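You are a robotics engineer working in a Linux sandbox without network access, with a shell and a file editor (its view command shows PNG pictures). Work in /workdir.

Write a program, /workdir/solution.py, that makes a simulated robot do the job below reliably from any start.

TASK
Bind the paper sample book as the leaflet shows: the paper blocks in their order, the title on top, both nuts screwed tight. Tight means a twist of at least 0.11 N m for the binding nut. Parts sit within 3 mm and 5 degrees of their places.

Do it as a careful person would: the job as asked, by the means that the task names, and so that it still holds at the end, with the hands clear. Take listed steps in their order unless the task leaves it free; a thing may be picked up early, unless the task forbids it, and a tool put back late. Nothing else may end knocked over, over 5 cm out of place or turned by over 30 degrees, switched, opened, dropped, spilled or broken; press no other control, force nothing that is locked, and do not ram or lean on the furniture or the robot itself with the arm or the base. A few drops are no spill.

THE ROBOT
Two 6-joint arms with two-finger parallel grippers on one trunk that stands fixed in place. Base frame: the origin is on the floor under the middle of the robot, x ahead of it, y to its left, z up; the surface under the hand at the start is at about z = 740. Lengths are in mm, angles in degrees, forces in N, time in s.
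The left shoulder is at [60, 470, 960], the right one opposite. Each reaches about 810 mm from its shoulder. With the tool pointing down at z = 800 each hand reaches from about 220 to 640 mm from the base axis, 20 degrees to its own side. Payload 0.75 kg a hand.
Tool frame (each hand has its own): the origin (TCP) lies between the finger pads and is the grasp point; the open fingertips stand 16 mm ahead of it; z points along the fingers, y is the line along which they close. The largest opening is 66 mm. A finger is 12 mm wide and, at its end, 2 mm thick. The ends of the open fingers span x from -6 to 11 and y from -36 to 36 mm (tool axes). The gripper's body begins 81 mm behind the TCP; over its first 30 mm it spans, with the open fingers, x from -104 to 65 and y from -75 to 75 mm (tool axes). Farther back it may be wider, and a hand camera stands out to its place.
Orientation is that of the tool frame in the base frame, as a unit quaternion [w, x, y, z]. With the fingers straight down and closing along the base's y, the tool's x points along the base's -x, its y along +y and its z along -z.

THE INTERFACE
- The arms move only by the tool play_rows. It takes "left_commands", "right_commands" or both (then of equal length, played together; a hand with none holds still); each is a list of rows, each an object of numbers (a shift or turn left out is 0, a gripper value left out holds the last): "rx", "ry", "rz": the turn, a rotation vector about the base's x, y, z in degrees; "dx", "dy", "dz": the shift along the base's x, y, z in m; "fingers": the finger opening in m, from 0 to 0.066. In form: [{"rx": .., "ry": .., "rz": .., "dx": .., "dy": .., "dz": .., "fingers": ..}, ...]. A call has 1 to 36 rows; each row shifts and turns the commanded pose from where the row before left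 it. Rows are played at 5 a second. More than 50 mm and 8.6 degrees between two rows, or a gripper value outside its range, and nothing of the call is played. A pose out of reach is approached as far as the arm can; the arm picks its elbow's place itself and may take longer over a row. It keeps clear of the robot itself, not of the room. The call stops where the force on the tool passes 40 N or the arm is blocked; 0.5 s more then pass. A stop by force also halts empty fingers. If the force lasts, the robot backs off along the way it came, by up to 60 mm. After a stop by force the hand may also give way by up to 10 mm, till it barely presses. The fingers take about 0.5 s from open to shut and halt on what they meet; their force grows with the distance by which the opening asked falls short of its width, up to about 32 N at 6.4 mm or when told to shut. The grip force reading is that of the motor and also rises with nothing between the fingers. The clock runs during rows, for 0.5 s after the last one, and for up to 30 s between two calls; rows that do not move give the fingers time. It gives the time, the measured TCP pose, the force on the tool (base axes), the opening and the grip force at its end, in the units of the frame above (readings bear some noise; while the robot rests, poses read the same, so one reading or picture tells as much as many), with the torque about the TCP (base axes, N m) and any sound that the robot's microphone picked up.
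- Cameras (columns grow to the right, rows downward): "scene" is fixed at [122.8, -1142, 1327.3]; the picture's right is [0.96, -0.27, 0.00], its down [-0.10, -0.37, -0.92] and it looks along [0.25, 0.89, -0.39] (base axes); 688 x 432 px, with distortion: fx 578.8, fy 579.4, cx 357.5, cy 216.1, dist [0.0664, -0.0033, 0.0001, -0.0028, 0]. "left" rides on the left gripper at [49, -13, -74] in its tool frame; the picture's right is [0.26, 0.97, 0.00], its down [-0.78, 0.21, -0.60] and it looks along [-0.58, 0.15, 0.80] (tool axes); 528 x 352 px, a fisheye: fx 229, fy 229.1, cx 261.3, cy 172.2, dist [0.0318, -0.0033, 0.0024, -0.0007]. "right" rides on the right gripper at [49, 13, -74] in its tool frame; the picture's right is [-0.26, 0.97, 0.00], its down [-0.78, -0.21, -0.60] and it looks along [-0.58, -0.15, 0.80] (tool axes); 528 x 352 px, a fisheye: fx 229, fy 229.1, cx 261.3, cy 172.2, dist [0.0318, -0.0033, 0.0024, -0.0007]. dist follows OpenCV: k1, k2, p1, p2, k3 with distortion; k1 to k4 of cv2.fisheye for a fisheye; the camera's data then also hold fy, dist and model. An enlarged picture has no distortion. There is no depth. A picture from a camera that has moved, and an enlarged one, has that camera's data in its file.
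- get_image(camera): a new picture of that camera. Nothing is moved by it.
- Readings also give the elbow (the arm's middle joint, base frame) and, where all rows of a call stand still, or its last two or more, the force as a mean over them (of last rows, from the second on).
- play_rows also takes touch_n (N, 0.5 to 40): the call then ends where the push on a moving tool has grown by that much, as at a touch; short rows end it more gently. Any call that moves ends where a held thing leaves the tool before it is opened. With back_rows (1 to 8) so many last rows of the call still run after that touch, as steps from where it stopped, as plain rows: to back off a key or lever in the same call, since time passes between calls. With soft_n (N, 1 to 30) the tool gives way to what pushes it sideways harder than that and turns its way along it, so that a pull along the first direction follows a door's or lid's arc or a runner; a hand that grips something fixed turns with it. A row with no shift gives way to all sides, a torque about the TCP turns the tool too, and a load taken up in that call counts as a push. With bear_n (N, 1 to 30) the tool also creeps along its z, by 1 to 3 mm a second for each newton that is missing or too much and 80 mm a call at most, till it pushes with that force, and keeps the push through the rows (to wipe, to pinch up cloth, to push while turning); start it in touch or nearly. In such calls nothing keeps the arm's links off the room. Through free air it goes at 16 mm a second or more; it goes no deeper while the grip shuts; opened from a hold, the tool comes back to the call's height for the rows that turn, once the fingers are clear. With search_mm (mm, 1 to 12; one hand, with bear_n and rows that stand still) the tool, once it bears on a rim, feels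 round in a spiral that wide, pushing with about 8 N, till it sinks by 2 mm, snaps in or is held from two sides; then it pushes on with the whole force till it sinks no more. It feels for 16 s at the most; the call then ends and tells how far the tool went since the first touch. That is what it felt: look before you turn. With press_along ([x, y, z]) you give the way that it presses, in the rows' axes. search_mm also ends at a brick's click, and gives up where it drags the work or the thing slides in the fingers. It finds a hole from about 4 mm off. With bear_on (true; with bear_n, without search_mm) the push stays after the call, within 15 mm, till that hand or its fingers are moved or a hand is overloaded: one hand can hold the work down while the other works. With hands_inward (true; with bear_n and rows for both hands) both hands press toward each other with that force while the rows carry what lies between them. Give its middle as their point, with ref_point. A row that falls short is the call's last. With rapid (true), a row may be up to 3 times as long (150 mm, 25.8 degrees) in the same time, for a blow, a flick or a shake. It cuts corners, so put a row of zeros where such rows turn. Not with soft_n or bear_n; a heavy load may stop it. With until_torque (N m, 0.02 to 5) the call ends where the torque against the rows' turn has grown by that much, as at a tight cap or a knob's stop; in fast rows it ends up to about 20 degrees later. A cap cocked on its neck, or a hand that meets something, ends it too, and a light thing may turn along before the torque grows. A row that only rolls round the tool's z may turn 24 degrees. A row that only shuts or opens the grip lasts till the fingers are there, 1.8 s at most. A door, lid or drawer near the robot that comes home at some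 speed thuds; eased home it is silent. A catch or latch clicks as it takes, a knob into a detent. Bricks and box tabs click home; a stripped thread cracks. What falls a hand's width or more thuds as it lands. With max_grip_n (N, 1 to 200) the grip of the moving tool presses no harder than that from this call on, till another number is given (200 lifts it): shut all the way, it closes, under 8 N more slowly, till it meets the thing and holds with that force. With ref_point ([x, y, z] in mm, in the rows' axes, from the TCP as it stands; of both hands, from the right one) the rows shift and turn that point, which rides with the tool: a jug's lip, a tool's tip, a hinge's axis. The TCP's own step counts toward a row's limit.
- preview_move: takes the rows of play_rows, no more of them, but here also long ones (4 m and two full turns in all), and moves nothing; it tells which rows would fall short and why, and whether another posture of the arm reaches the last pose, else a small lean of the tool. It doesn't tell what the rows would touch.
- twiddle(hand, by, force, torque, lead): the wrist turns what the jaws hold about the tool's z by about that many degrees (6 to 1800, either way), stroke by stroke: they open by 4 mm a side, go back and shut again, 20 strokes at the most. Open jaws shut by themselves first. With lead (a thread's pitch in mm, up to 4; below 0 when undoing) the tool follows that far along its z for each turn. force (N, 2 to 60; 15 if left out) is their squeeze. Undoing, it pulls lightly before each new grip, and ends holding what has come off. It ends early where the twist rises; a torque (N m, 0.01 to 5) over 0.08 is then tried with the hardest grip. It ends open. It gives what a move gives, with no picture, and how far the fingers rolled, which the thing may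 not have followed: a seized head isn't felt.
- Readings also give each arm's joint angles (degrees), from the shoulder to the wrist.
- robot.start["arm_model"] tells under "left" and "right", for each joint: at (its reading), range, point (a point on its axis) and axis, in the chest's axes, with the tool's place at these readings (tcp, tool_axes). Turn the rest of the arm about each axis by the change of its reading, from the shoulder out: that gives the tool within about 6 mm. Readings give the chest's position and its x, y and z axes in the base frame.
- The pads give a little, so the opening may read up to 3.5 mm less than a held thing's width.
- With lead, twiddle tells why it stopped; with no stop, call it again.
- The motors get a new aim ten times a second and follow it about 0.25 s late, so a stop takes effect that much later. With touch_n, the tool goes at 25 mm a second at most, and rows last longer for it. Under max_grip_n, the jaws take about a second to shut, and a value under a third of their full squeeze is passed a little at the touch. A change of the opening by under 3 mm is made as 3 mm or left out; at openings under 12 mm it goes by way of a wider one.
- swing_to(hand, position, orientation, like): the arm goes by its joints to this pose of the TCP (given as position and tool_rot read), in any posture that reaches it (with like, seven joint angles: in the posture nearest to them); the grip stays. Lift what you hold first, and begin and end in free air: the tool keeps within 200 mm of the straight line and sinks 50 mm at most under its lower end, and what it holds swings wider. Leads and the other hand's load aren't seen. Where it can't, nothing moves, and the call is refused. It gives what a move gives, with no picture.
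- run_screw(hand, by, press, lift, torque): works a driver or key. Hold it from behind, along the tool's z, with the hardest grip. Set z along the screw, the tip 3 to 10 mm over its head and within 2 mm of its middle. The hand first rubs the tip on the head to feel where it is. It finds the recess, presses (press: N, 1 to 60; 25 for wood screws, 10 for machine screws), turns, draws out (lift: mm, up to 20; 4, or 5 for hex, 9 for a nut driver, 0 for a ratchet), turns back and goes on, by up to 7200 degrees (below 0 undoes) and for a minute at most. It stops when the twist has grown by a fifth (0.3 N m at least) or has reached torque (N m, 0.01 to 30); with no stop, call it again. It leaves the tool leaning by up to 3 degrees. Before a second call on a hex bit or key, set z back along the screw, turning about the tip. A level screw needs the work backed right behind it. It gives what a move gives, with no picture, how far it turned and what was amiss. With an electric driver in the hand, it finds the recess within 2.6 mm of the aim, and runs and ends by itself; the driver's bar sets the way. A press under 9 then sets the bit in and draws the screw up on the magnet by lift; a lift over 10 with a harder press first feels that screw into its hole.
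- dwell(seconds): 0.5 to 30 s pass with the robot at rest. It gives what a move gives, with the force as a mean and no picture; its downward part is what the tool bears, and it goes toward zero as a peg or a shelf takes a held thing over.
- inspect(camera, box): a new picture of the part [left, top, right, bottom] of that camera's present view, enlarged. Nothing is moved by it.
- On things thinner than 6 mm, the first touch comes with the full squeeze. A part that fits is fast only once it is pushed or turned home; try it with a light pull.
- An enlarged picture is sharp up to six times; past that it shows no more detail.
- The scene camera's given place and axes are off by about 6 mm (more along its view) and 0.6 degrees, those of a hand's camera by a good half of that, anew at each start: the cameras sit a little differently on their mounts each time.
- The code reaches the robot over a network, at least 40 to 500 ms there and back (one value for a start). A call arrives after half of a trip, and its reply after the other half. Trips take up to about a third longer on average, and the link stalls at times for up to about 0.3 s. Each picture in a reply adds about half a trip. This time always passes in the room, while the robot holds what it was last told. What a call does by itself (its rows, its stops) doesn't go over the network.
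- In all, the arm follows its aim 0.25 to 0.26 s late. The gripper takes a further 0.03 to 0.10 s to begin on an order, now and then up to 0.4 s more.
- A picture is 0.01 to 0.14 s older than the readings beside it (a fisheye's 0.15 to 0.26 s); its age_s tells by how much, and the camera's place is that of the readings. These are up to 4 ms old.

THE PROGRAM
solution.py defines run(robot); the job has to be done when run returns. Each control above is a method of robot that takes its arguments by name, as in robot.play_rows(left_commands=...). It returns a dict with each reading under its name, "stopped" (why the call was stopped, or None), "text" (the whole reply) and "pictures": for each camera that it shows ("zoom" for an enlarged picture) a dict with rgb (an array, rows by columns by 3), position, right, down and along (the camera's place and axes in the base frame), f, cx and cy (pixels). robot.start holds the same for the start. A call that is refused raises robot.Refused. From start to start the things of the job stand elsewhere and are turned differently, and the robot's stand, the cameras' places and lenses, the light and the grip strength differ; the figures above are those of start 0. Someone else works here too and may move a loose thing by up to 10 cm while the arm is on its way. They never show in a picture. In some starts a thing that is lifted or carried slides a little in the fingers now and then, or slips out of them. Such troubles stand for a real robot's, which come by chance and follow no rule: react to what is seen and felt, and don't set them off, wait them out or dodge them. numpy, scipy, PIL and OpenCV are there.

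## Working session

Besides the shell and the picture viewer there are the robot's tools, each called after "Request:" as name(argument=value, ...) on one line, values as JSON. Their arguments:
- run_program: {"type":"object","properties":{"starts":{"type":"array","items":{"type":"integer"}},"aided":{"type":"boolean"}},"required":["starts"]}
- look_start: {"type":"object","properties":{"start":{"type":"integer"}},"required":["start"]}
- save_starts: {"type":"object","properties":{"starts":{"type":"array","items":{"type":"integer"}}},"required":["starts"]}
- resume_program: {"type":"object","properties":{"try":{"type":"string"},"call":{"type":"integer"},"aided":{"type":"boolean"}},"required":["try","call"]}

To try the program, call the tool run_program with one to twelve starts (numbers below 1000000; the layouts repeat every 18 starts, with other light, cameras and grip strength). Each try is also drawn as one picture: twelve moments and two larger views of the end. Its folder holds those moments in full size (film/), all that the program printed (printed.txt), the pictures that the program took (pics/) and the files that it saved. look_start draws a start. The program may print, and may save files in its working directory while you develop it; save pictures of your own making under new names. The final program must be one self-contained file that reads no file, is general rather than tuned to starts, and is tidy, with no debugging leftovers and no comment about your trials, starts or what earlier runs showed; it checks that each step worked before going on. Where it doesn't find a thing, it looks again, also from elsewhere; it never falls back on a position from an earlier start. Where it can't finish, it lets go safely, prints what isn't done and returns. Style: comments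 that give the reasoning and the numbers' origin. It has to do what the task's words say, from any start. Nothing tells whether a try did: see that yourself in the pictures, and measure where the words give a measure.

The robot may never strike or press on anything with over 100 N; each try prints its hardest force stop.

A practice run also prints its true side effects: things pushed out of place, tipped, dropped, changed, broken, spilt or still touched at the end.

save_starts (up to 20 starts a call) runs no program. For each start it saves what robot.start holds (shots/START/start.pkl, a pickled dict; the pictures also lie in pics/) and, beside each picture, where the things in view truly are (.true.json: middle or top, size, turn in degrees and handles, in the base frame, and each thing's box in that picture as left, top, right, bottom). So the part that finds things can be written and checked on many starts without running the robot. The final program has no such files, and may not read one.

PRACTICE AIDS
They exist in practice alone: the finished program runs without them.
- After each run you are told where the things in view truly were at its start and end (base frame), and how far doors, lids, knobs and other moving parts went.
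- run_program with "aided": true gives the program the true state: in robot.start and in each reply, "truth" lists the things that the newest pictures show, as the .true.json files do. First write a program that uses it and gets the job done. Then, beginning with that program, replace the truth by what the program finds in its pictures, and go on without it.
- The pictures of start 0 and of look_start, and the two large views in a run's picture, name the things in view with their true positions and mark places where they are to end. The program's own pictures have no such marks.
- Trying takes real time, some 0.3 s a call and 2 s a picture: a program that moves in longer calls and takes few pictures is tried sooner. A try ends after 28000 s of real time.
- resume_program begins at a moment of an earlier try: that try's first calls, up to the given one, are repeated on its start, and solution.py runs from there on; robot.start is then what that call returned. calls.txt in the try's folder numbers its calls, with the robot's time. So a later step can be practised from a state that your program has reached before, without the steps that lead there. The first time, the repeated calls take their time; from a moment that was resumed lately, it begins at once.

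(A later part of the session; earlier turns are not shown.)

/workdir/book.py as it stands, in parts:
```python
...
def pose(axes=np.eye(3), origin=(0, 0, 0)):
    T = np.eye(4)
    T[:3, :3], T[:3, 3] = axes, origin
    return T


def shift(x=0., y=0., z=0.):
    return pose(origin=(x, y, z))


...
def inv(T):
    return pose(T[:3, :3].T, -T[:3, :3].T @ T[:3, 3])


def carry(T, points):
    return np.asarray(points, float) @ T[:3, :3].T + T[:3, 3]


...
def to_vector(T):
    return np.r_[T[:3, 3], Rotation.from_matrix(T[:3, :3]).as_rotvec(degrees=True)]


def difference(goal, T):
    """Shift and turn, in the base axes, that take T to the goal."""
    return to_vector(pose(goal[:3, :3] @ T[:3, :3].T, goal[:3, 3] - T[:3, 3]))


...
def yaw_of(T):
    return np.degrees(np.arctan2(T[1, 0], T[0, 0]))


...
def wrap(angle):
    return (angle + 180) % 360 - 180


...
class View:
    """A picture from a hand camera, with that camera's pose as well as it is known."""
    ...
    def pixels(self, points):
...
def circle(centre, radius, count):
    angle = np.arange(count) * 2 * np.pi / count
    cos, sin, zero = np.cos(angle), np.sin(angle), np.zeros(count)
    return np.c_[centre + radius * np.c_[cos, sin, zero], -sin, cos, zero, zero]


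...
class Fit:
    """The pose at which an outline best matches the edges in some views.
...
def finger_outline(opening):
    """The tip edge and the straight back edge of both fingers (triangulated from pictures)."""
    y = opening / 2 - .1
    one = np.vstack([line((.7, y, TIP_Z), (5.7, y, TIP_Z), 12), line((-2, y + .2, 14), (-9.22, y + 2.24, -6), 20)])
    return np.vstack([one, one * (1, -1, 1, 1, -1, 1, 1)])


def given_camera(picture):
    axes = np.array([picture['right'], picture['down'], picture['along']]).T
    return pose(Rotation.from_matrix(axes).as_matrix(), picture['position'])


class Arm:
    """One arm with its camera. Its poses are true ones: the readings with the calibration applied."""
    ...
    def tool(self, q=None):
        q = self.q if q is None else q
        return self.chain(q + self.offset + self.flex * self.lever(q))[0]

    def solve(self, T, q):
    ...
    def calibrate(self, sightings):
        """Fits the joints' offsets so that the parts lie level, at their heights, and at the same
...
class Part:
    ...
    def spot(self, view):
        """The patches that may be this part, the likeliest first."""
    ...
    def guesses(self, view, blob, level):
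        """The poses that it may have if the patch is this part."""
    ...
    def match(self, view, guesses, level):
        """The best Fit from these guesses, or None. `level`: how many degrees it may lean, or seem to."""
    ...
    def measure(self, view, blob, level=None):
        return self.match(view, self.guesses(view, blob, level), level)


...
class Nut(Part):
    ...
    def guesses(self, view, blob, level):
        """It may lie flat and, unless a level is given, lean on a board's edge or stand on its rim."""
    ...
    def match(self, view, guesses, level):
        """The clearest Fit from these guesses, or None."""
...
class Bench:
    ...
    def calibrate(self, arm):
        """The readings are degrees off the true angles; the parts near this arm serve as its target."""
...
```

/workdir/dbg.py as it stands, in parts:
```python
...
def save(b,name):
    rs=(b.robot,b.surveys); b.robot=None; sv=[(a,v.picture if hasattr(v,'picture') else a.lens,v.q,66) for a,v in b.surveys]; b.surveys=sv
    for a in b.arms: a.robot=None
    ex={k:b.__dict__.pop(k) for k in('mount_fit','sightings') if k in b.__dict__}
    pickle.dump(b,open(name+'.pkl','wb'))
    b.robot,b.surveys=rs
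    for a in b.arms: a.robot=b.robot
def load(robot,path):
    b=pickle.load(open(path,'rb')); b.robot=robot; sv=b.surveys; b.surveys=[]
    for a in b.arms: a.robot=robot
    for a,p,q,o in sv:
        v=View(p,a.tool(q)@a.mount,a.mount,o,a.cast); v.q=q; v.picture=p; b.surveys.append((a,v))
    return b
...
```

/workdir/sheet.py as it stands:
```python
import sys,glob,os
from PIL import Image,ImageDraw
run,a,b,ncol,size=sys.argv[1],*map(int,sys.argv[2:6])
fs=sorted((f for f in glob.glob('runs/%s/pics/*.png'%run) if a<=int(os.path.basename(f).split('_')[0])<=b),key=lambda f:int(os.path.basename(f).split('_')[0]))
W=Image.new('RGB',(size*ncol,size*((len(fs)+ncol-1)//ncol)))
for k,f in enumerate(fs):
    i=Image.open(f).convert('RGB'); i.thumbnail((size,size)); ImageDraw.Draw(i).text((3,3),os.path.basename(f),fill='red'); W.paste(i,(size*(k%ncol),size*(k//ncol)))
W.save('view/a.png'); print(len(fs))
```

View /workdir/view/a.png

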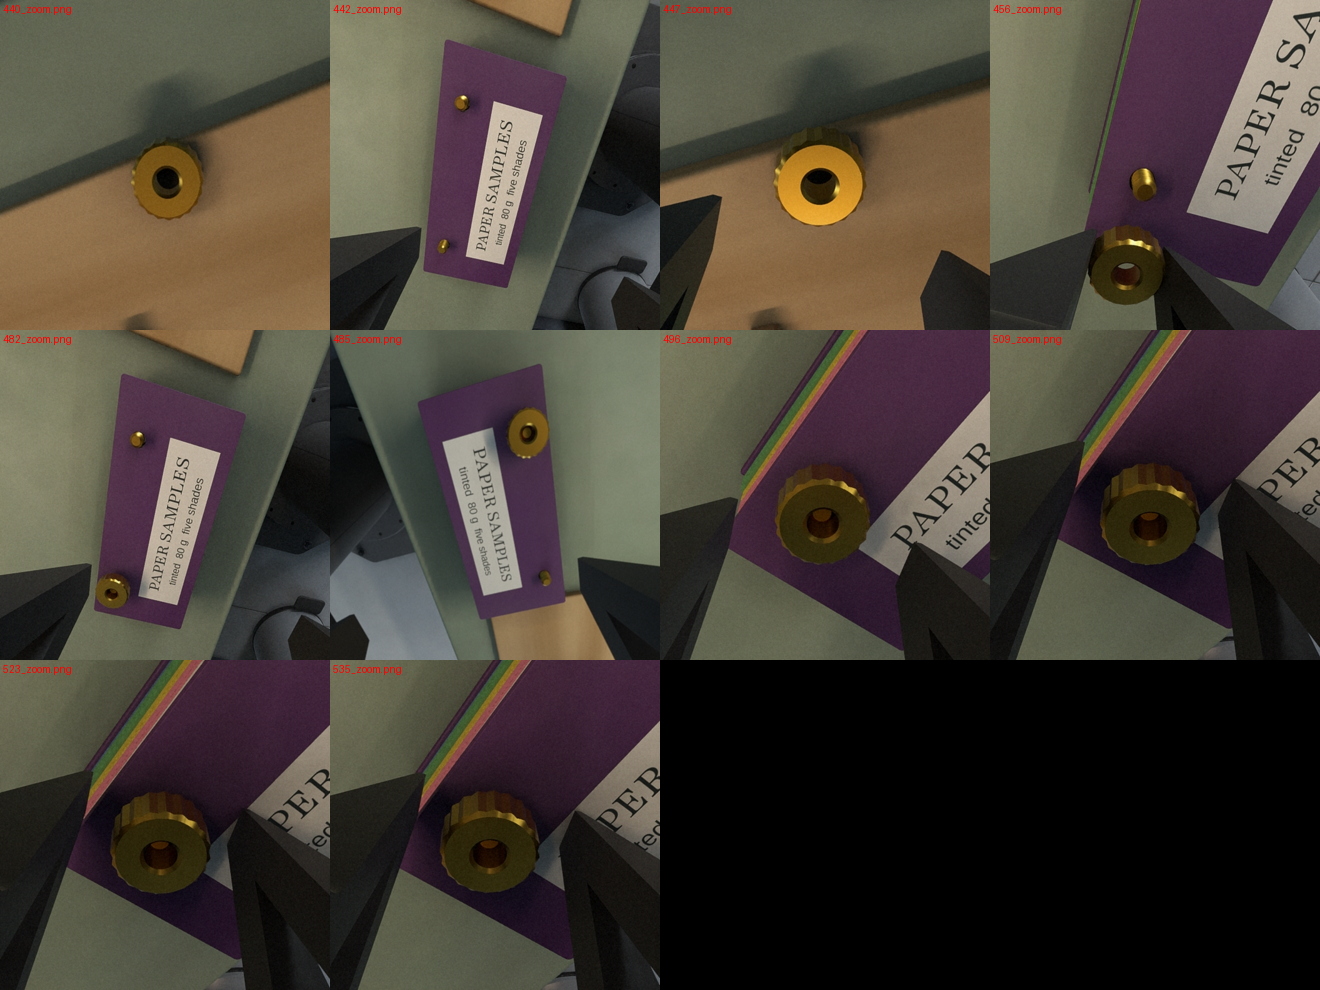

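View /workdir/runs/059_start98/film/10_799s.png

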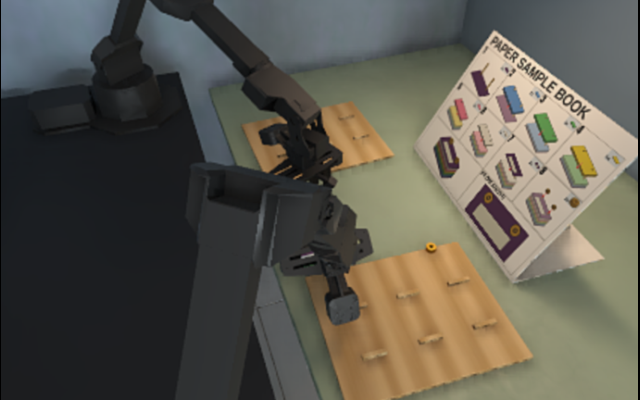

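```bash
cd /workdir && cat > d75.py <<'E'
import sys; sys.path.insert(0,'/workdir')
from dbg import *
def fingers(v,tool,opening):
    o=finger_outline(opening); keep=v.clear.copy(); v.clear[:]=1
    best=max((Fit(v,tool@shift(*s),lambda e:o,(9,9,9,.3,.3,.3),3) for s in [(0,0,0),(2,0,-3),(-2,0,3),(0,3,0),(0,-3,0)]),key=lambda f:f.matched.sum())
    v.clear[:]=keep; return best
for run in sys.argv[1:]:
    L=pickle.load(open('runs/%s/log.pkl'%run,'rb'))['log']; last={}
    for k,e in enumerate(L):
        s=e['side']
        if s not in last or abs(last[s]-e['mount']).max()>1e-6:
            print(run,k,s,'mount',to_vector(e['mount']),'opening',e['opening']); last[s]=e['mount']
        if e['tag'].startswith('nut') and e['opening']<40 and e['opening']>30:
            v=View(e['pic'],e['camera'],e['mount'],e['opening']); tool=e['camera']@inv(e['mount']); f=fingers(v,tool,e['opening'])
            print('   ',k,s,'opening %.1f'%e['opening'],'fingers %.2f vis %.2f'%(f.matched.mean(),f.visible.mean()),to_vector(inv(tool)@f.pose),'sd',np.sqrt(np.diag(f.covariance))[:3])
E
OMP_NUM_THREADS=1 timeout 300 python d75.py 059_start98 059_start87
```

```text
059_start98 0 left mount [ 48.09 -13.6  -73.83 -31.1  -23.93  72.47] opening 65.9
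059_start98 2 left mount [ 48.39 -14.51 -69.75 -31.08 -23.88  72.47] opening 65.9
059_start98 13 right mount [ 47.63  12.74 -74.13 -25.66 -33.29 100.89] opening 65.9
059_start98 14 right mount [ 47.62  16.61 -67.69 -25.77 -33.28 101.02] opening 65.9
059_start98 27 right mount [ 47.92  16.55 -67.5  -26.05 -33.44 100.98] opening 65.9
059_start98 28 left mount [ 50.65 -16.35 -70.13 -30.76 -23.76  72.55] opening 65.9
    59 left opening 38.1 fingers 0.67 vis 0.67 [-0.44  0.49  4.83  0.13  0.   -0.17] sd [0.13 0.05 0.14]
    63 left opening 33.5 fingers 0.91 vis 0.91 [-0.11  0.39  4.28  0.12 -0.01 -0.12] sd [0.1  0.05 0.17]
    64 left opening 33.8 fingers 1.00 vis 1.00 [-0.52  0.5   4.82  0.13 -0.   -0.1 ] sd [0.1  0.05 0.18]
    65 left opening 33.5 fingers 1.00 vis 1.00 [-0.11  0.39  4.21  0.13  0.01 -0.13] sd [0.1  0.05 0.18]
    66 left opening 33.5 fingers 1.00 vis 1.00 [-0.14  0.37  4.29  0.13  0.01 -0.14] sd [0.1  0.05 0.18]
    67 left opening 33.8 fingers 1.00 vis 1.00 [-0.46  0.48  4.75  0.12  0.01 -0.11] sd [0.1  0.05 0.18]
    68 left opening 33.5 fingers 1.00 vis 1.00 [-0.13  0.38  4.33  0.13  0.01 -0.11] sd [0.1  0.05 0.18]
    69 left opening 33.5 fingers 1.00 vis 1.00 [-0.13  0.38  4.23  0.12  0.01 -0.11] sd [0.1  0.05 0.21]
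059_start87 0 left mount [ 48.04 -12.08 -73.85 -31.27 -23.92  72.42] opening 66.1
059_start87 4 left mount [ 47.42 -14.77 -79.92 -31.32 -23.93  72.46] opening 66.1
059_start87 17 right mount [ 48.79  13.47 -73.94 -25.76 -33.3  100.86] opening 66.1
059_start87 18 right mount [ 47.48  14.06 -68.65 -25.82 -33.27 100.94] opening 66.1
059_start87 30 right mount [ 47.59  13.79 -68.7  -26.01 -33.15 100.9 ] opening 66.1
059_start87 31 left mount [ 47.56 -14.64 -79.9  -31.34 -24.07  72.44] opening 66.1
    63 left opening 38.0 fingers 0.59 vis 0.59 [-0.09  0.05 -0.1   0.02  0.   -0.05] sd [0.16 0.06 0.14]
    67 left opening 33.8 fingers 0.83 vis 0.83 [-0.08  0.05 -0.06  0.04 -0.   -0.05] sd [0.11 0.05 0.16]
    68 left opening 33.8 fingers 1.00 vis 1.00 [-0.08  0.05 -0.03  0.03 -0.   -0.01] sd [0.09 0.05 0.2 ]
```

```bash
cd /workdir && cat > d76.py <<'E'
import sys,json,glob,os; sys.path.insert(0,'/workdir')
from dbg import *
from PIL import Image
class R: pass
r=R(); r.start=pickle.load(open('shots/4/start.pkl','rb')); ARMS={s:Arm(r,s) for s in('left','right')}
def pics(run):
    fs=sorted(glob.glob('runs/%s/pics/*_zoom.json'%run),key=lambda f:int(os.path.basename(f).split('_')[0]))
    return fs
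def get(f):
    p=json.load(open(f)); p['rgb']=np.array(Image.open(f[:-5]+'.png').convert('RGB')); return p
if __name__=='__main__':
  f=pics('057_start87')[0]; print(f,json.load(open(f)))
  L=pickle.load(open('runs/059_start98/log.pkl','rb'))['log']
  e=L[1]; v=View(e['pic'],e['camera'],e['mount'],e['opening']); v.clear[:]=1; tool=e['camera']@inv(e['mount']); o=finger_outline(e['opening'])
  im=v.rgb.copy(); im=(255*(im/255.)**.5).astype(np.uint8); S=2; im=cv2.resize(im,None,fx=S,fy=S,interpolation=cv2.INTER_CUBIC)
  true=L[30]['mount'] if L[30]['side']=='left' else [x for x in L[28:] if x['side']=='left'][0]['mount']
  true=shift(.1,-.4,-4.3)@true
  for m,c in ((L[2]['mount'],(255,0,0)),(true,(0,255,0))):
    T=e['camera']@inv(m)
    for p in v.pixels(carry(T,o[:,:3])): cv2.circle(im,tuple(int(round((x+.5)*S-.5)) for x in p),1,c,-1)
  Image.fromarray(im).save('view/a.png'); print(im.shape)
  for start in sorted(product(range(-12, 13, 4), repeat=3), key=np.linalg.norm)[:33]:
    fit = Fit(v, tool @ shift(*start), lambda eye: o, (9, 9, 9, .3, .3, .3), 3)
    print(start,'%.2f %.2f'%(fit.matched.mean(),fit.clarity),to_vector(inv(fit.pose)@v.camera)[:3])
E
OMP_NUM_THREADS=1 timeout 300 python d76.py
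```

```text
runs/057_start87/pics/017_zoom.json {'position': [320.9, 311.2, 917.7], 'right': [-0.2549, 0.9669, -0.0062], 'down': [0.7737, 0.2078, 0.5986], 'along': [0.5801, 0.1478, -0.801], 'f': 433.2, 'cx': 296.3, 'cy': 298.0, 'age_s': 0.172}
(1056, 1056, 3)
(0, 0, 0) 0.94 0.77 [ 48.39 -14.51 -69.75]
(-4, 0, 0) 0.94 0.77 [ 48.39 -14.51 -69.75]
(0, -4, 0) 0.53 0.22 [ 49.12  -9.62 -74.38]
(0, 0, -4) 0.94 0.77 [ 48.39 -14.51 -69.75]
(0, 0, 4) 0.61 0.44 [ 46.86 -14.85 -79.55]
(0, 4, 0) 1.00 1.00 [ 51.17 -17.   -74.09]
(4, 0, 0) 0.62 0.42 [ 45.41 -12.92 -73.31]
(-4, -4, 0) 0.62 0.27 [ 54.52  -9.59 -71.19]
(-4, 0, -4) 0.94 0.77 [ 48.4  -14.52 -69.73]
(-4, 0, 4) 0.59 0.33 [ 51.85 -13.16 -78.98]
(-4, 4, 0) 1.00 1.00 [ 51.17 -17.   -74.09]
(0, -4, -4) 0.50 0.22 [ 47.44  -9.91 -70.52]
(0, -4, 4) 0.44 0.20 [ 48.55  -8.92 -76.15]
(0, 4, -4) 1.00 1.00 [ 51.17 -17.   -74.09]
(0, 4, 4) 1.00 1.00 [ 51.17 -17.   -74.1 ]
(4, -4, 0) 0.58 0.36 [ 42.1  -10.46 -72.35]
(4, 0, -4) 0.95 0.66 [ 46.99 -13.17 -67.25]
(4, 0, 4) 0.67 0.43 [ 45.95 -13.67 -75.88]
(4, 4, 0) 0.72 0.51 [ 44.94 -18.86 -75.26]
(-4, -4, -4) 0.56 0.25 [ 53.03  -9.76 -70.87]
(-4, -4, 4) 0.52 0.26 [ 52.86 -10.39 -76.5 ]
(-4, 4, -4) 1.00 1.00 [ 51.17 -17.   -74.09]
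(-4, 4, 4) 1.00 1.00 [ 51.17 -17.   -74.1 ]
(4, -4, -4) 0.64 0.40 [ 42.88 -10.45 -68.36]
(4, -4, 4) 0.50 0.32 [ 41.4  -10.57 -76.46]
(4, 4, -4) 0.98 0.79 [ 45.51 -18.7  -64.23]
(4, 4, 4) 0.72 0.50 [ 46.28 -18.47 -74.7 ]
(-8, 0, 0) 1.00 1.00 [ 51.17 -17.   -74.1 ]
(0, -8, 0) 0.58 0.26 [ 48.41  -5.24 -74.26]
(0, 0, -8) 0.94 0.77 [ 48.39 -14.52 -69.74]
(0, 0, 8) 0.38 0.29 [ 45.69 -15.07 -86.77]
(0, 8, 0) 0.58 0.32 [ 47.65 -21.91 -72.27]
(8, 0, 0) 0.48 0.20 [ 39.2  -13.43 -75.52]
```

View /workdir/view/a.png

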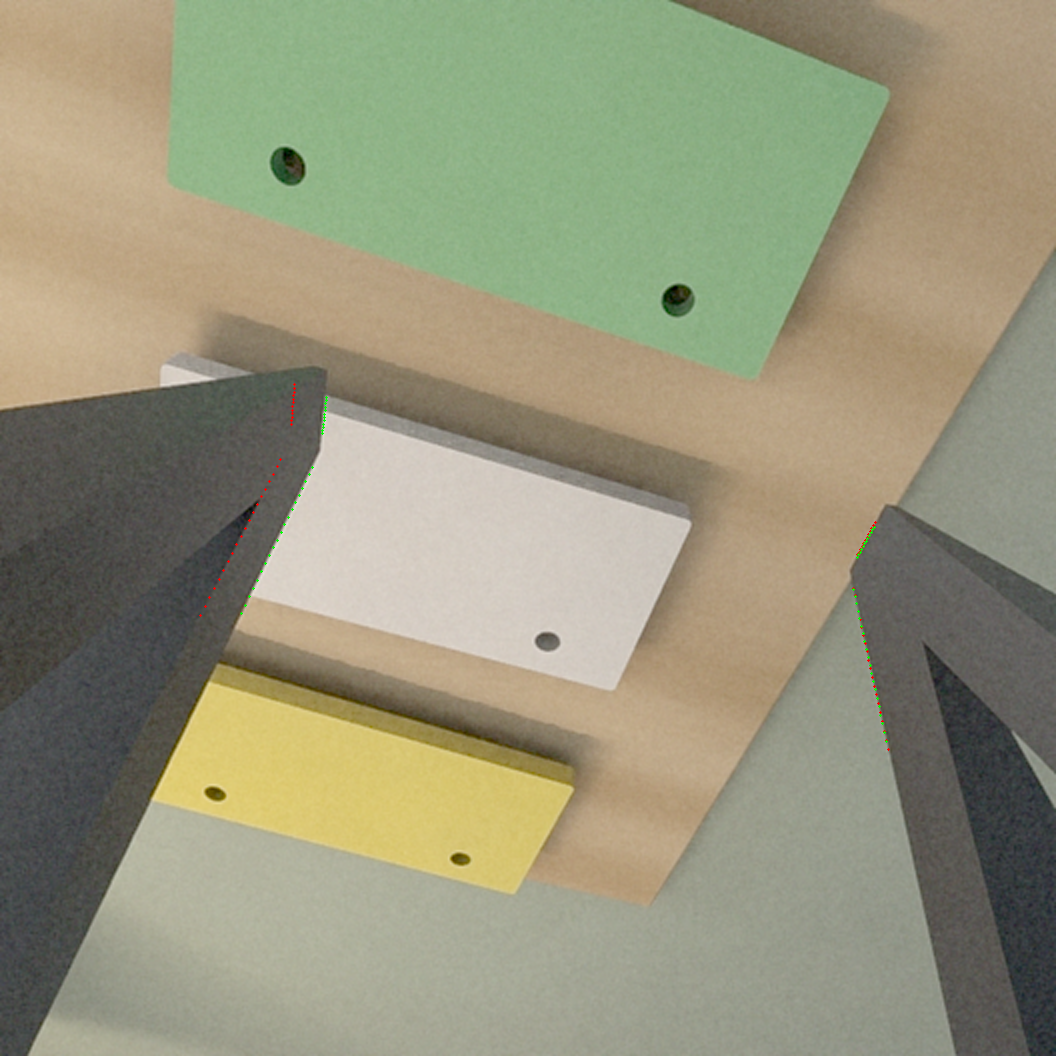

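```bash
cd /workdir && nproc && cat > d77.py <<'E'
import sys; sys.path.insert(0,'/workdir')
from d76 import *
from multiprocessing import Pool
def one(run):
    out=[]
    fs=pics(run)
    for side in('left','right'):
        a=ARMS[side]
        f=next((f for f in fs if json.load(open(f))['position'][1]*a.sign>0 and (side=='left' or json.load(open(f))['position'][1]<-60)),None)
        if not f: continue
        p=get(f); cam=given_camera(p); v=View(p,cam,a.mount,66); v.clear[:]=1; tool=cam@inv(a.mount); o=finger_outline(66)
        rs=[]
        for start in sorted(product(range(-12, 13, 4), repeat=3), key=np.linalg.norm)[:81]:
            fit = Fit(v, tool @ shift(*start), lambda eye: o, (9, 9, 9, .3, .3, .3), 3)
            rs.append((fit.matched.mean(),fit.clarity,to_vector(inv(fit.pose)@cam)[:3]))
        first=next((x for x in rs if x[0]>.93),None); best=max(rs,key=lambda x:x[0]+x[1])
        wrong=max([x[0]+x[1] for x in rs if np.linalg.norm(x[2]-best[2])>1.5],default=0)
        k=next(i for i,x in enumerate(rs) if np.linalg.norm(x[2]-best[2])<.5)
        out.append('%s %s best %.2f %.2f %s at %d; best wrong %.2f %s'%(run,side[0],best[0],best[1],best[2],k,wrong,'' if first and np.linalg.norm(first[2]-best[2])<1 else 'FIRST OFF %s'%(first,)))
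    return '\n'.join(out)
if __name__=='__main__':
    runs=sorted(os.path.basename(d) for b in sys.argv[1:] for d in glob.glob('runs/%s_start*'%b))
    with Pool(os.cpu_count()) as P:
        for t in P.imap(one,runs): print(t,flush=True)
E
OMP_NUM_THREADS=1 timeout 550 python d77.py 057 055
```

```text
2
055_start75 l best 1.00 1.00 [ 52.13 -11.65 -73.99] at 0; best wrong 1.59 
055_start75 r best 1.00 1.00 [ 47.82  14.91 -77.82] at 0; best wrong 1.55 
055_start76 l best 1.00 1.00 [ 43.91 -13.69 -72.73] at 6; best wrong 1.55 
055_start76 r best 1.00 0.98 [ 51.07  13.99 -71.87] at 0; best wrong 1.54 
055_start77 l best 1.00 1.00 [ 49.3  -12.01 -76.7 ] at 0; best wrong 1.74 
055_start77 r best 1.00 0.99 [ 45.95  13.64 -73.47] at 0; best wrong 1.67 
055_start78 l best 1.00 1.00 [ 53.29 -14.07 -79.78] at 1; best wrong 1.50 
055_start78 r best 1.00 1.00 [ 42.9    8.07 -71.6 ] at 18; best wrong 1.17 
055_start79 l best 1.00 1.00 [ 46.67 -12.19 -75.43] at 0; best wrong 1.54 
055_start79 r best 1.00 1.00 [ 45.9   15.54 -74.75] at 2; best wrong 1.52 
055_start80 l best 1.00 1.00 [ 46.71 -15.29 -74.37] at 0; best wrong 1.53 
055_start80 r best 1.00 1.00 [ 53.08  13.15 -69.18] at 0; best wrong 1.49 
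055_start81 l best 1.00 1.00 [ 49.84 -10.18 -77.37] at 0; best wrong 1.77 
055_start81 r best 1.00 0.97 [ 48.93  14.37 -74.74] at 0; best wrong 1.52 
055_start82 l best 1.00 1.00 [ 47.9  -14.84 -77.46] at 0; best wrong 1.69 
055_start82 r best 1.00 0.98 [ 48.67  15.46 -74.65] at 1; best wrong 1.54 
055_start83 l best 1.00 1.00 [ 54.28 -15.05 -75.64] at 5; best wrong 1.52 
055_start83 r best 1.00 0.98 [ 48.89  12.78 -74.26] at 0; best wrong 1.66 
055_start84 l best 1.00 1.00 [ 52.61 -11.82 -79.61] at 0; best wrong 1.62 
055_start84 r best 1.00 0.99 [ 46.43  10.64 -70.68] at 0; best wrong 1.52 
055_start85 l best 1.00 1.00 [ 48.34 -15.97 -69.55] at 5; best wrong 1.65 
055_start85 r best 1.00 0.98 [ 46.65  18.97 -73.24] at 2; best wrong 1.52 
055_start86 l best 1.00 1.00 [ 51.76 -13.81 -82.13] at 0; best wrong 1.49 
055_start86 r best 1.00 0.98 [ 51.08   9.44 -72.15] at 3; best wrong 1.60 
057_start87 l best 1.00 1.00 [ 47.43 -14.57 -79.78] at 0; best wrong 1.75 
057_start87 r best 1.00 0.99 [ 47.42  14.2  -68.44] at 3; best wrong 1.52 
057_start88 l best 1.00 1.00 [ 46.76 -14.82 -72.21] at 0; best wrong 1.53 
057_start88 r best 1.00 0.98 [ 49.93  11.07 -76.83] at 0; best wrong 1.52 
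057_start89 l best 1.00 1.00 [ 46.78 -12.16 -74.97] at 0; best wrong 1.78 
057_start89 r best 1.00 0.97 [ 46.84  12.53 -68.16] at 0; best wrong 1.51 
057_start90 l best 1.00 1.00 [ 54.94 -12.34 -77.97] at 0; best wrong 1.73 
057_start90 r best 1.00 0.99 [ 53.53  14.3  -80.04] at 1; best wrong 1.71 
057_start91 l best 1.00 1.00 [ 49.66 -10.69 -75.71] at 0; best wrong 1.49 
057_start91 r best 1.00 1.00 [ 48.76  15.55 -75.05] at 1; best wrong 1.58 
057_start92 l best 1.00 0.99 [ 50.85 -13.02 -72.97] at 0; best wrong 1.52 
057_start92 r best 1.00 1.00 [ 49.92  12.52 -74.99] at 0; best wrong 1.52 
057_start93 l best 1.00 1.00 [ 45.05 -10.39 -67.8 ] at 3; best wrong 1.57 
057_start93 r best 1.00 1.00 [ 44.76  11.41 -70.22] at 3; best wrong 1.54 
057_start94 l best 1.00 1.00 [ 52.96 -11.66 -75.89] at 0; best wrong 1.63 
057_start94 r best 1.00 0.98 [ 50.79  13.63 -69.26] at 0; best wrong 1.55 
057_start95 l best 0.97 1.00 [ 50.4  -13.12 -75.98] at 0; best wrong 1.49 
057_start95 r best 1.00 0.99 [ 47.95  12.85 -70.08] at 0; best wrong 1.53 
057_start96 l best 1.00 1.00 [ 46.66 -13.99 -73.37] at 0; best wrong 1.65 
057_start96 r best 1.00 1.00 [ 47.86   7.68 -72.89] at 5; best wrong 1.57 
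057_start97 l best 1.00 1.00 [ 51.79 -13.98 -70.67] at 0; best wrong 1.48 
057_start97 r best 1.00 0.98 [ 46.48  13.48 -70.72] at 3; best wrong 1.51 
057_start98 l best 1.00 1.00 [ 51.41 -17.06 -74.14] at 5; best wrong 1.62 FIRST OFF (np.float64(0.9375), np.float64(0.6520002419522823), array([ 47.16, -13.26, -67.47]))
057_start98 r best 1.00 1.00 [ 47.79  16.73 -67.72] at 2; best wrong 1.58 
```

```bash
cd /workdir && cat > d78.py <<'E'
import sys; sys.path.insert(0,'/workdir')
from d76 import *
run=sys.argv[1]; n=run.split('start')[1]; lo,hi=map(int,sys.argv[2:4])
b=load(None,'runs/059_start%s/s6.pkl'%n); L=pickle.load(open('runs/059_start%s/log.pkl'%n,'rb'))['log']
m0={s:next(e['mount'] for e in L if e['side']==s) for s in('left','right')}
bk=b.book
for f in pics(run):
    k=int(os.path.basename(f).split('_')[0])
    if not lo<=k<=hi: continue
    p=get(f); cam=given_camera(p); a=b.arms[0] if cam[1,3]>0 or cam[2,3]<930 else b.arms[1]
    T=cam@inv(m0[a.side]); x,y=T[:2,3]-a.shoulder[:2]; sw=-a.sign*np.degrees(np.arctan2(y,x))
    q=a.solve(T,np.array([sw,20,85,0,75,wrap(sw+a.sign*(yaw_of(T)-180))])); tool=a.tool(q)
    v=View(p,tool@a.mount,a.mount,34 if cam[2,3]<930 else 66,a.cast)
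    s='%d %s tool %s q %s'%(k,a.side[0],tool[:3,3],q)
    if cam[2,3]>950:
        bk.nuts=[False,True]
        for g in [bk.guesses(v,bl,1) for bl in bk.spot(v)[:2]]:
            fit=bk.match(v,g,1)
            if fit: s+=' book %s %.2f'%(to_vector(fit.pose),fit.share); break
    else:
        nt=Nut(); nt.floor=786; nt.on_book=True
        for bl in nt.spot(v)[:2]:
            fit=nt.measure(v,bl,0)
            if fit: s+=' nut %s in tool %s'%(fit.pose[:3,3],carry(inv(tool@NUT_HELD),fit.pose[:3,3]))
    print(s,flush=True)
E
OMP_NUM_THREADS=1 timeout 300 python d78.py 057_start87 470 700; cat runs/057_start87/printed.txt
```

```text
471 l tool [347.36  19.07 906.52] q [ 58.54  42.25  54.63  -1.57  83.37 -59.98]
475 l tool [469.24 257.42 954.02] q [26.14 22.1  79.62  4.76 75.98 -1.49]
478 r tool [342.95 -29.03 903.89] q [ 57.07  43.56  53.02  -0.    88.86 -65.32]
482 l tool [458.69 242.33 798.78] q [28.38 34.   91.89  4.9  51.71 -0.61]
490 l tool [376.39  54.57 813.7 ] q [ 51.43  43.58  70.33   4.7   64.06 142.53] nut [376.24  53.01 802.16] in tool [ 0.34 -0.08  0.77]
513 r tool [337.91 -26.33 900.33] q [ 57.69  43.39  53.99  -0.01  87.88 -63.48]
516 l tool [344.24  24.9  912.21] q [ 58.65  40.74  56.31  -1.94  83.68 -60.74]
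527 l tool [379.17  38.09 830.59] q [ 52.32  45.04  64.07   4.52  68.55 164.58] nut [379.93  37.3  796.64] in tool [ -0.14   0.39 -21.65]
538 l tool [379.24  38.98 801.77] q [ 52.27  47.44  65.35   4.48  65.03 164.98] nut [380.16  37.34 796.87] in tool [0.61 0.25 7.41]
551 l tool [379.77  36.6  803.43] q [ 52.47  47.7   64.5    4.21  65.52 165.26] nut [380.17  37.3  796.88] in tool [-1.76  0.59  5.74]
566 l tool [379.64  39.14 802.07] q [ 52.48  47.19  65.78   3.76  64.51 165.18] nut [380.24  37.37 797.  ] in tool [ 0.59 -0.15  7.24]
576 l tool [378.94  37.59 801.98] q [ 52.56  47.57  65.05   3.97  65.12 165.06] nut [380.55  37.15 796.86] in tool [-0.27  1.3   7.17]
593 l tool [380.02  37.2  804.72] q [ 52.36  48.42  62.85   4.37  67.64 165.02] nut [380.02  37.87 796.54] in tool [-1.71  0.26  4.11]
606 l tool [379.6   38.69 801.91] q [ 52.45  47.55  65.11   3.92  65.2  165.43] nut [380.32  37.53 797.  ] in tool [0.09 0.2  7.41]
621 l tool [377.98  37.5  803.53] q [ 52.85  47.59  64.71   3.4   65.8  165.57] nut [380.81  36.93 796.89] in tool [0.35 2.33 5.65]
647 r tool [341.86 -33.14 902.18] q [ 56.94  42.33  55.58  -0.04  87.34 -64.34] book [348.19 -27.36 733.89  -0.09  -0.93 -89.97] 0.72
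649 r tool [348.27 -22.98 905.2 ] q [ 57.09  45.7   48.79  -0.39  90.79 -64.09]
652 l tool [349.32  25.51 909.91] q [ 57.99  41.23  55.84  -1.52  83.46 -61.46]
663 l tool [383.01  42.41 830.2 ] q [ 51.76  44.97  64.28   4.41  68.61 164.52] nut [381.16  39.   796.5 ] in tool [  1.47  -3.03 -21.38]
677 l tool [381.56  40.34 803.63] q [ 51.84  47.53  64.79   4.92  65.76 164.61] nut [382.23  39.01 797.21] in tool [0.24 0.18 5.9 ]
692 l tool [381.82  40.83 802.74] q [ 51.58  47.63  64.78   5.51  65.75 164.44] nut [382.11  39.37 796.6 ] in tool [ 0.21 -0.17  6.17]
Setback in screwing on the first nut: the fingers cannot be set round the nut
Setback in screwing on the first nut: the fingers cannot be set round the nut
Setback in screwing on the first nut: the fingers cannot be set round the nut
Setback in screwing on the first nut: the fingers cannot be set round the nut
Not done: screwing on the first nut, screwing on the second nut, looking the book over.
```

```bash
cd /workdir && python sheet.py 057_start87 465 520 4 400
```

```text
8
```

View /workdir/view/a.png

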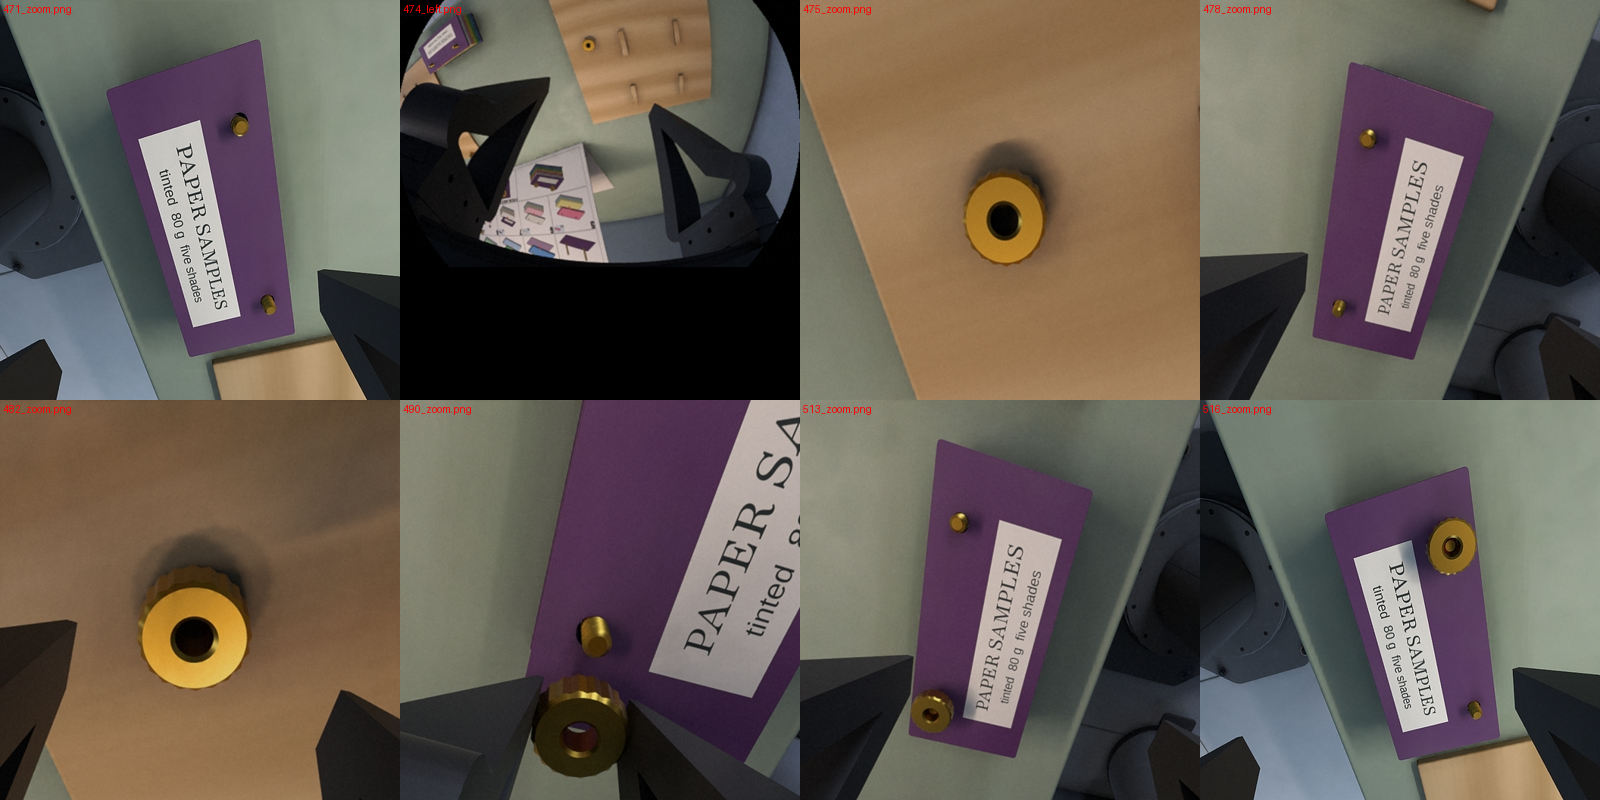

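```bash
cd /workdir && sed -i 's/a=b.arms\[0\] if cam\[1,3\]>0 or cam\[2,3\]<930 else b.arms\[1\]/a=b.arms[0] if cam[1,3]<0 or cam[1,3]>150 or cam[2,3]<930 else b.arms[1]/; s/bk.nuts=\[False,True\]/bk.nuts=[False,k>500]/' d78.py && OMP_NUM_THREADS=1 timeout 300 python d78.py 057_start87 465 520;  OMP_NUM_THREADS=1 timeout 300 python d78.py 057_start87 640 655; sed -n 520,645p runs/057_start87/calls.txt | awk '{printf "%s:%s:%s ",$1,$2,substr($4,1,4)}'
```

```text
471 r tool [343.16   5.44 906.42] q [ 59.17  45.1   49.39  -0.5   84.07 148.09] book [356.23  -3.84 739.22   0.05   0.07 -89.5 ] 0.91
475 l tool [469.24 257.42 954.02] q [26.14 22.1  79.62  4.76 75.98 -1.49]
478 l tool [346.59 -17.7  901.02] q [ 58.19  49.23  42.42   4.98  85.98 150.5 ] book [359.96  -1.48 740.08   0.2    0.22 -89.94] 0.94
482 l tool [458.69 242.33 798.78] q [28.38 34.   91.89  4.9  51.71 -0.61]
490 l tool [376.39  54.57 813.7 ] q [ 51.43  43.58  70.33   4.7   64.06 142.53] nut [376.24  53.01 802.16] in tool [ 0.34 -0.08  0.77]
513 l tool [341.57 -14.9  897.56] q [ 58.55  47.59  46.17   4.8   83.86 149.48] book [361.24  -3.89 739.77   0.3    0.27 -90.37] 0.99
516 r tool [339.86  11.19 911.85] q [ 59.68  45.42  47.76  -0.26  84.84 149.49] book [358.21  -6.88 738.58  -0.22  -0.64 -89.93] 1.00
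647 l tool [345.49 -21.89 899.36] q [ 58.57  50.42  40.5    4.78  86.74 149.85] book [363.69  -2.04 740.13   0.21   0.05 -90.31] 0.98
649 l tool [351.85 -11.64 902.43] q [ 57.51  48.05  44.38   4.7   84.97 148.56] book [363.62  -1.85 740.2    0.05   0.17 -90.28] 0.95
652 r tool [345.07  11.81 909.75] q [ 59.23  47.    45.22  -0.22  86.26 149.05] book [360.32  -4.3  738.72  -0.19  -0.32 -89.78] 0.91
520:757.1:insp 521:758.5:play 522:759.5:play 523:760.5:play 524:761.5:play 525:762.5:play 526:763.5:play 527:764.5:play 528:765.5:play 529:766.5:play 530:766.6:insp 531:768.0:play 532:769.0:play 533:770.0:play 534:771.0:play 535:772.0:play 536:773.0:play 537:774.0:play 538:775.0:play 539:776.0:play 540:777.0:play 541:778.0:play 542:779.0:play 543:780.0:play 544:781.0:play 545:782.0:play 546:782.1:insp 547:783.2:play 548:784.3:play 549:785.3:play 550:786.3:play 551:787.3:play 552:788.3:play 553:789.3:play 554:790.3:play 555:791.3:play 556:792.3:play 557:793.3:play 558:794.3:play 559:794.4:insp 560:795.8:play 561:796.8:play 562:797.8:play 563:798.8:play 564:799.8:play 565:800.8:play 566:801.8:play 567:802.8:play 568:803.8:play 569:804.8:play 570:805.8:play 571:806.8:play 572:807.8:play 573:808.8:play 574:808.9:insp 575:810.3:play 576:811.5:play 577:812.5:play 578:813.5:play 579:814.5:play 580:815.5:play 581:816.5:play 582:817.5:play 583:818.5:play 584:819.5:play 585:820.5:play 586:821.5:play 587:822.5:play 588:823.5:play 589:824.8:play 590:826.4:play 591:827.6:play 592:834.4:play 593:835.6:play 594:837.7:play 595:839.1:play 596:844.5:play 597:845.5:play 598:851.8:play 599:851.9:insp 600:853.0:play 601:853.1:insp 602:859.5:play 603:865.8:play 604:865.9:insp 605:872.1:play 606:873.5:play 607:875.1:play 608:876.3:play 609:877.7:play 610:879.4:play 611:885.3:play 612:886.3:play 613:887.7:play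 614:887.8:insp 615:889.2:play 616:890.6:play 617:891.6:play 618:892.5:play 619:893.6:play 620:894.6:play 621:895.6:play 622:896.6:play 623:897.6:play 624:898.6:play 625:899.6:play 626:900.6:play 627:901.6:play 628:901.7:insp 629:903.0:play 630:904.1:play 631:905.1:play 632:906.1:play 633:907.1:play 634:908.1:play 635:909.1:play 636:910.1:play 637:911.1:play 638:912.1:play 639:913.1:play 640:914.1:play 641:915.1:play 642:916.1:play 643:916.2:insp 644:917.6:play 645:918.6:play 
```

```bash
cd /workdir && cat > d79.py <<'E'
import sys; sys.path.insert(0,'/workdir')
from d76 import *
import copy
run=sys.argv[1]; n=run.split('start')[1]
b=load(None,'runs/059_start%s/s0.pkl'%n); L=pickle.load(open('runs/059_start%s/log.pkl'%n,'rb'))['log']
m0={s:next(e['mount'] for e in L if e['side']==s) for s in('left','right')}
good=b.arms[0]; a=copy.copy(good); a.offset=np.zeros(6); a.flex=np.zeros(6); a.mount=m0['left']
def view(f,a,op=66):
    p=get(f); cam=given_camera(p); T=cam@inv(m0[a.side]); x,y=T[:2,3]-a.shoulder[:2]; sw=-a.sign*np.degrees(np.arctan2(y,x))
    q=a.solve(T,np.array([sw,20,85,0,75,wrap(sw+a.sign*(yaw_of(T)-180))])); v=View(p,a.tool(q)@a.mount,a.mount,op,a.cast); v.q=q; return v
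fs=[f for f in pics(run)]
v=view(fs[0],a); v.clear[:]=1; o=finger_outline(66); fit=Fit(v,a.tool(v.q),lambda e:o,(9,9,9,.3,.3,.3),3); a.mount,a.mount_covariance=inv(fit.pose)@v.camera,fit.covariance
print(to_vector(a.mount),to_vector(good.mount))
parts=[p for p in b.layers if p.pose[1,3]>0]; S=[]
for f in fs[1:]:
    v=view(f,a)
    if v.eye[1]<100: break
    vg=view(f,good); part=min(parts,key=lambda p:np.linalg.norm(vg.pixels(p.pose[:3,3])-vg.size/2))
    fit=None
    for g in [part.guesses(v,bl,5) for bl in part.spot(v)[:2]]:
        fit=part.match(v,g,5)
        if fit: break
    print(os.path.basename(f),part.name,v.q,fit and '%s %.2f'%(to_vector(fit.pose),fit.share))
    if fit: S.append((part,fit))
a.calibrate(S); a.offset[0]=good.offset[0]
print('offset',a.offset,'flex',a.flex,to_vector(a.mount)); print('good  ',good.offset,good.flex)
for q in([58.19,49.23,42.42,4.98,85.98,150.5],[52.27,47.44,65.35,4.48,65.03,164.98]):
    print(difference(a.tool(np.array(q))@a.mount,good.tool(np.array(q))@good.mount))
E
OMP_NUM_THREADS=1 timeout 300 python d79.py 057_start87; OMP_NUM_THREADS=1 timeout 300 python d79.py 059_start87
```

```text
[ 44.57 -12.04 -74.4  -31.29 -23.93  72.43] [ 47.56 -14.64 -79.9  -31.34 -24.07  72.44]
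018_zoom.json green block [ 25.3   11.26 120.34   0.42  48.11  24.88] [380.65 325.31 749.56  -2.65  -4.01 -84.18] 0.99
019_zoom.json white block [ 25.3   11.31 120.34   0.41  48.09  24.88] [475.06 335.76 750.28  -2.87  -3.79 -83.84] 1.00
020_zoom.json yellow block [ 25.3   11.31 120.34   0.41  48.09  24.89] None
023_zoom.json yellow block [14.71 42.41 64.3   0.25 73.31 14.58] [573.26 331.36 749.91  -2.07  -5.76 -88.74] 0.99
026_zoom.json green block [ 15.33  36.19  62.86  -0.17  81.19 105.07] [380.79 312.74 747.7   -3.25  -4.8  -86.59] 1.00
027_zoom.json white block [ 15.33  36.18  62.85  -0.17  81.2  105.07] [475.94 319.18 749.81  -3.2   -5.01 -86.22] 1.00
028_zoom.json yellow block [ 15.33  36.16  62.85  -0.17  81.2  105.07] [570.56 325.64 751.67  -3.49  -5.41 -89.4 ] 1.00
030_zoom.json green block [ 27.07   3.15 113.31  -0.1   62.94 117.24] [375.39 316.26 749.74  -3.55  -4.24 -85.2 ] 1.00
031_zoom.json white block [ 27.08   3.15 113.31  -0.11  62.93 117.24] [470.14 324.93 749.73  -3.07  -3.71 -84.63] 0.98
032_zoom.json yellow block [ 27.07   3.15 113.31  -0.1   62.93 117.23] [564.29 333.45 750.53  -3.27  -4.08 -87.87] 1.00
036_zoom.json white block [ 19.19  20.72  88.81  -0.19  70.55 -70.61] [476.97 317.27 749.87  -3.11  -4.28 -85.38] 1.00
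037_zoom.json yellow block [ 19.19  20.72  88.81  -0.19  70.55 -70.61] [573.18 325.15 749.55  -7.34   0.1  -88.59] 0.85
offset [ 1.25 -3.14  2.48 -4.77  2.32 -0.46] flex [ 0.    1.22 -0.38  0.01  0.08 -0.  ] [ 46.3  -11.6  -74.82 -30.98 -24.16  72.35]
good   [ 1.25 -0.22  0.56 -4.62  2.29 -0.06] [-0.    0.2  -0.35  0.02  0.09  0.  ]
[-5.69  5.58 -0.87  0.33 -0.24 -0.37]
[-6.88  4.8  -0.1   0.38 -0.25 -0.43]
[ 44.58 -12.04 -74.4  -31.3  -23.93  72.44] [ 47.56 -14.64 -79.9  -31.34 -24.07  72.44]
018_zoom.json green block [ 25.21  11.28 120.38   0.03  47.95  25.2 ] [380.94 325.48 749.93  -2.66  -4.08 -84.21] 1.00
019_zoom.json white block [ 25.21  11.29 120.38   0.03  47.94  25.2 ] [475.36 335.86 750.64  -2.87  -3.85 -83.88] 1.00
020_zoom.json yellow block [ 25.2   11.29 120.39   0.03  47.94  25.18] None
023_zoom.json yellow block [14.56 43.29 63.59  0.02 73.19 14.58] [573.26 331.72 749.98  -2.05  -5.72 -88.75] 1.00
026_zoom.json green block [ 15.47  34.86  65.37   0.05  80.03 105.16] [380.65 312.64 747.9   -3.25  -4.77 -86.51] 1.00
027_zoom.json white block [ 15.46  34.88  65.34   0.05  80.04 105.16] [475.81 319.24 749.89  -3.22  -4.97 -86.13] 1.00
028_zoom.json yellow block [ 15.46  34.86  65.34   0.05  80.04 105.16] [570.47 325.86 751.71  -3.38  -5.47 -89.31] 1.00
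030_zoom.json green block [ 27.01   3.3  113.17  -0.2   62.97 117.28] [375.4  316.07 749.57  -3.5   -4.26 -85.21] 1.00
031_zoom.json white block [ 27.02   3.28 113.19  -0.19  62.96 117.28] [470.03 324.74 749.5   -3.15  -3.87 -84.69] 0.99
032_zoom.json yellow block [ 27.02   3.28 113.19  -0.2   62.96 117.28] [564.65 333.34 749.85  -3.06  -3.86 -87.63] 1.00
036_zoom.json green block [ 19.5   21.93  86.96   0.08  71.13 -70.46] [381.92 309.19 748.5   -3.52  -4.43 -85.7 ] 1.00
037_zoom.json white block [ 19.5   21.93  86.96   0.08  71.13 -70.46] [476.66 317.05 749.47  -3.18  -4.28 -85.44] 1.00
038_zoom.json yellow block [ 19.5   21.93  86.96   0.08  71.12 -70.46] [571.53 324.79 749.84  -2.74  -5.   -88.6 ] 1.00
offset [ 1.25 -2.16  1.72 -4.68  2.47 -0.25] flex [-0.    0.88 -0.58  0.02  0.18  0.  ] [ 46.43 -13.25 -74.51 -31.3  -23.96  72.39]
good   [ 1.25 -0.22  0.56 -4.62  2.29 -0.06] [-0.    0.2  -0.35  0.02  0.09  0.  ]
[-2.9   3.51 -0.43  0.01 -0.   -0.11]
[-3.4   2.76 -0.18 -0.01 -0.04 -0.13]
```

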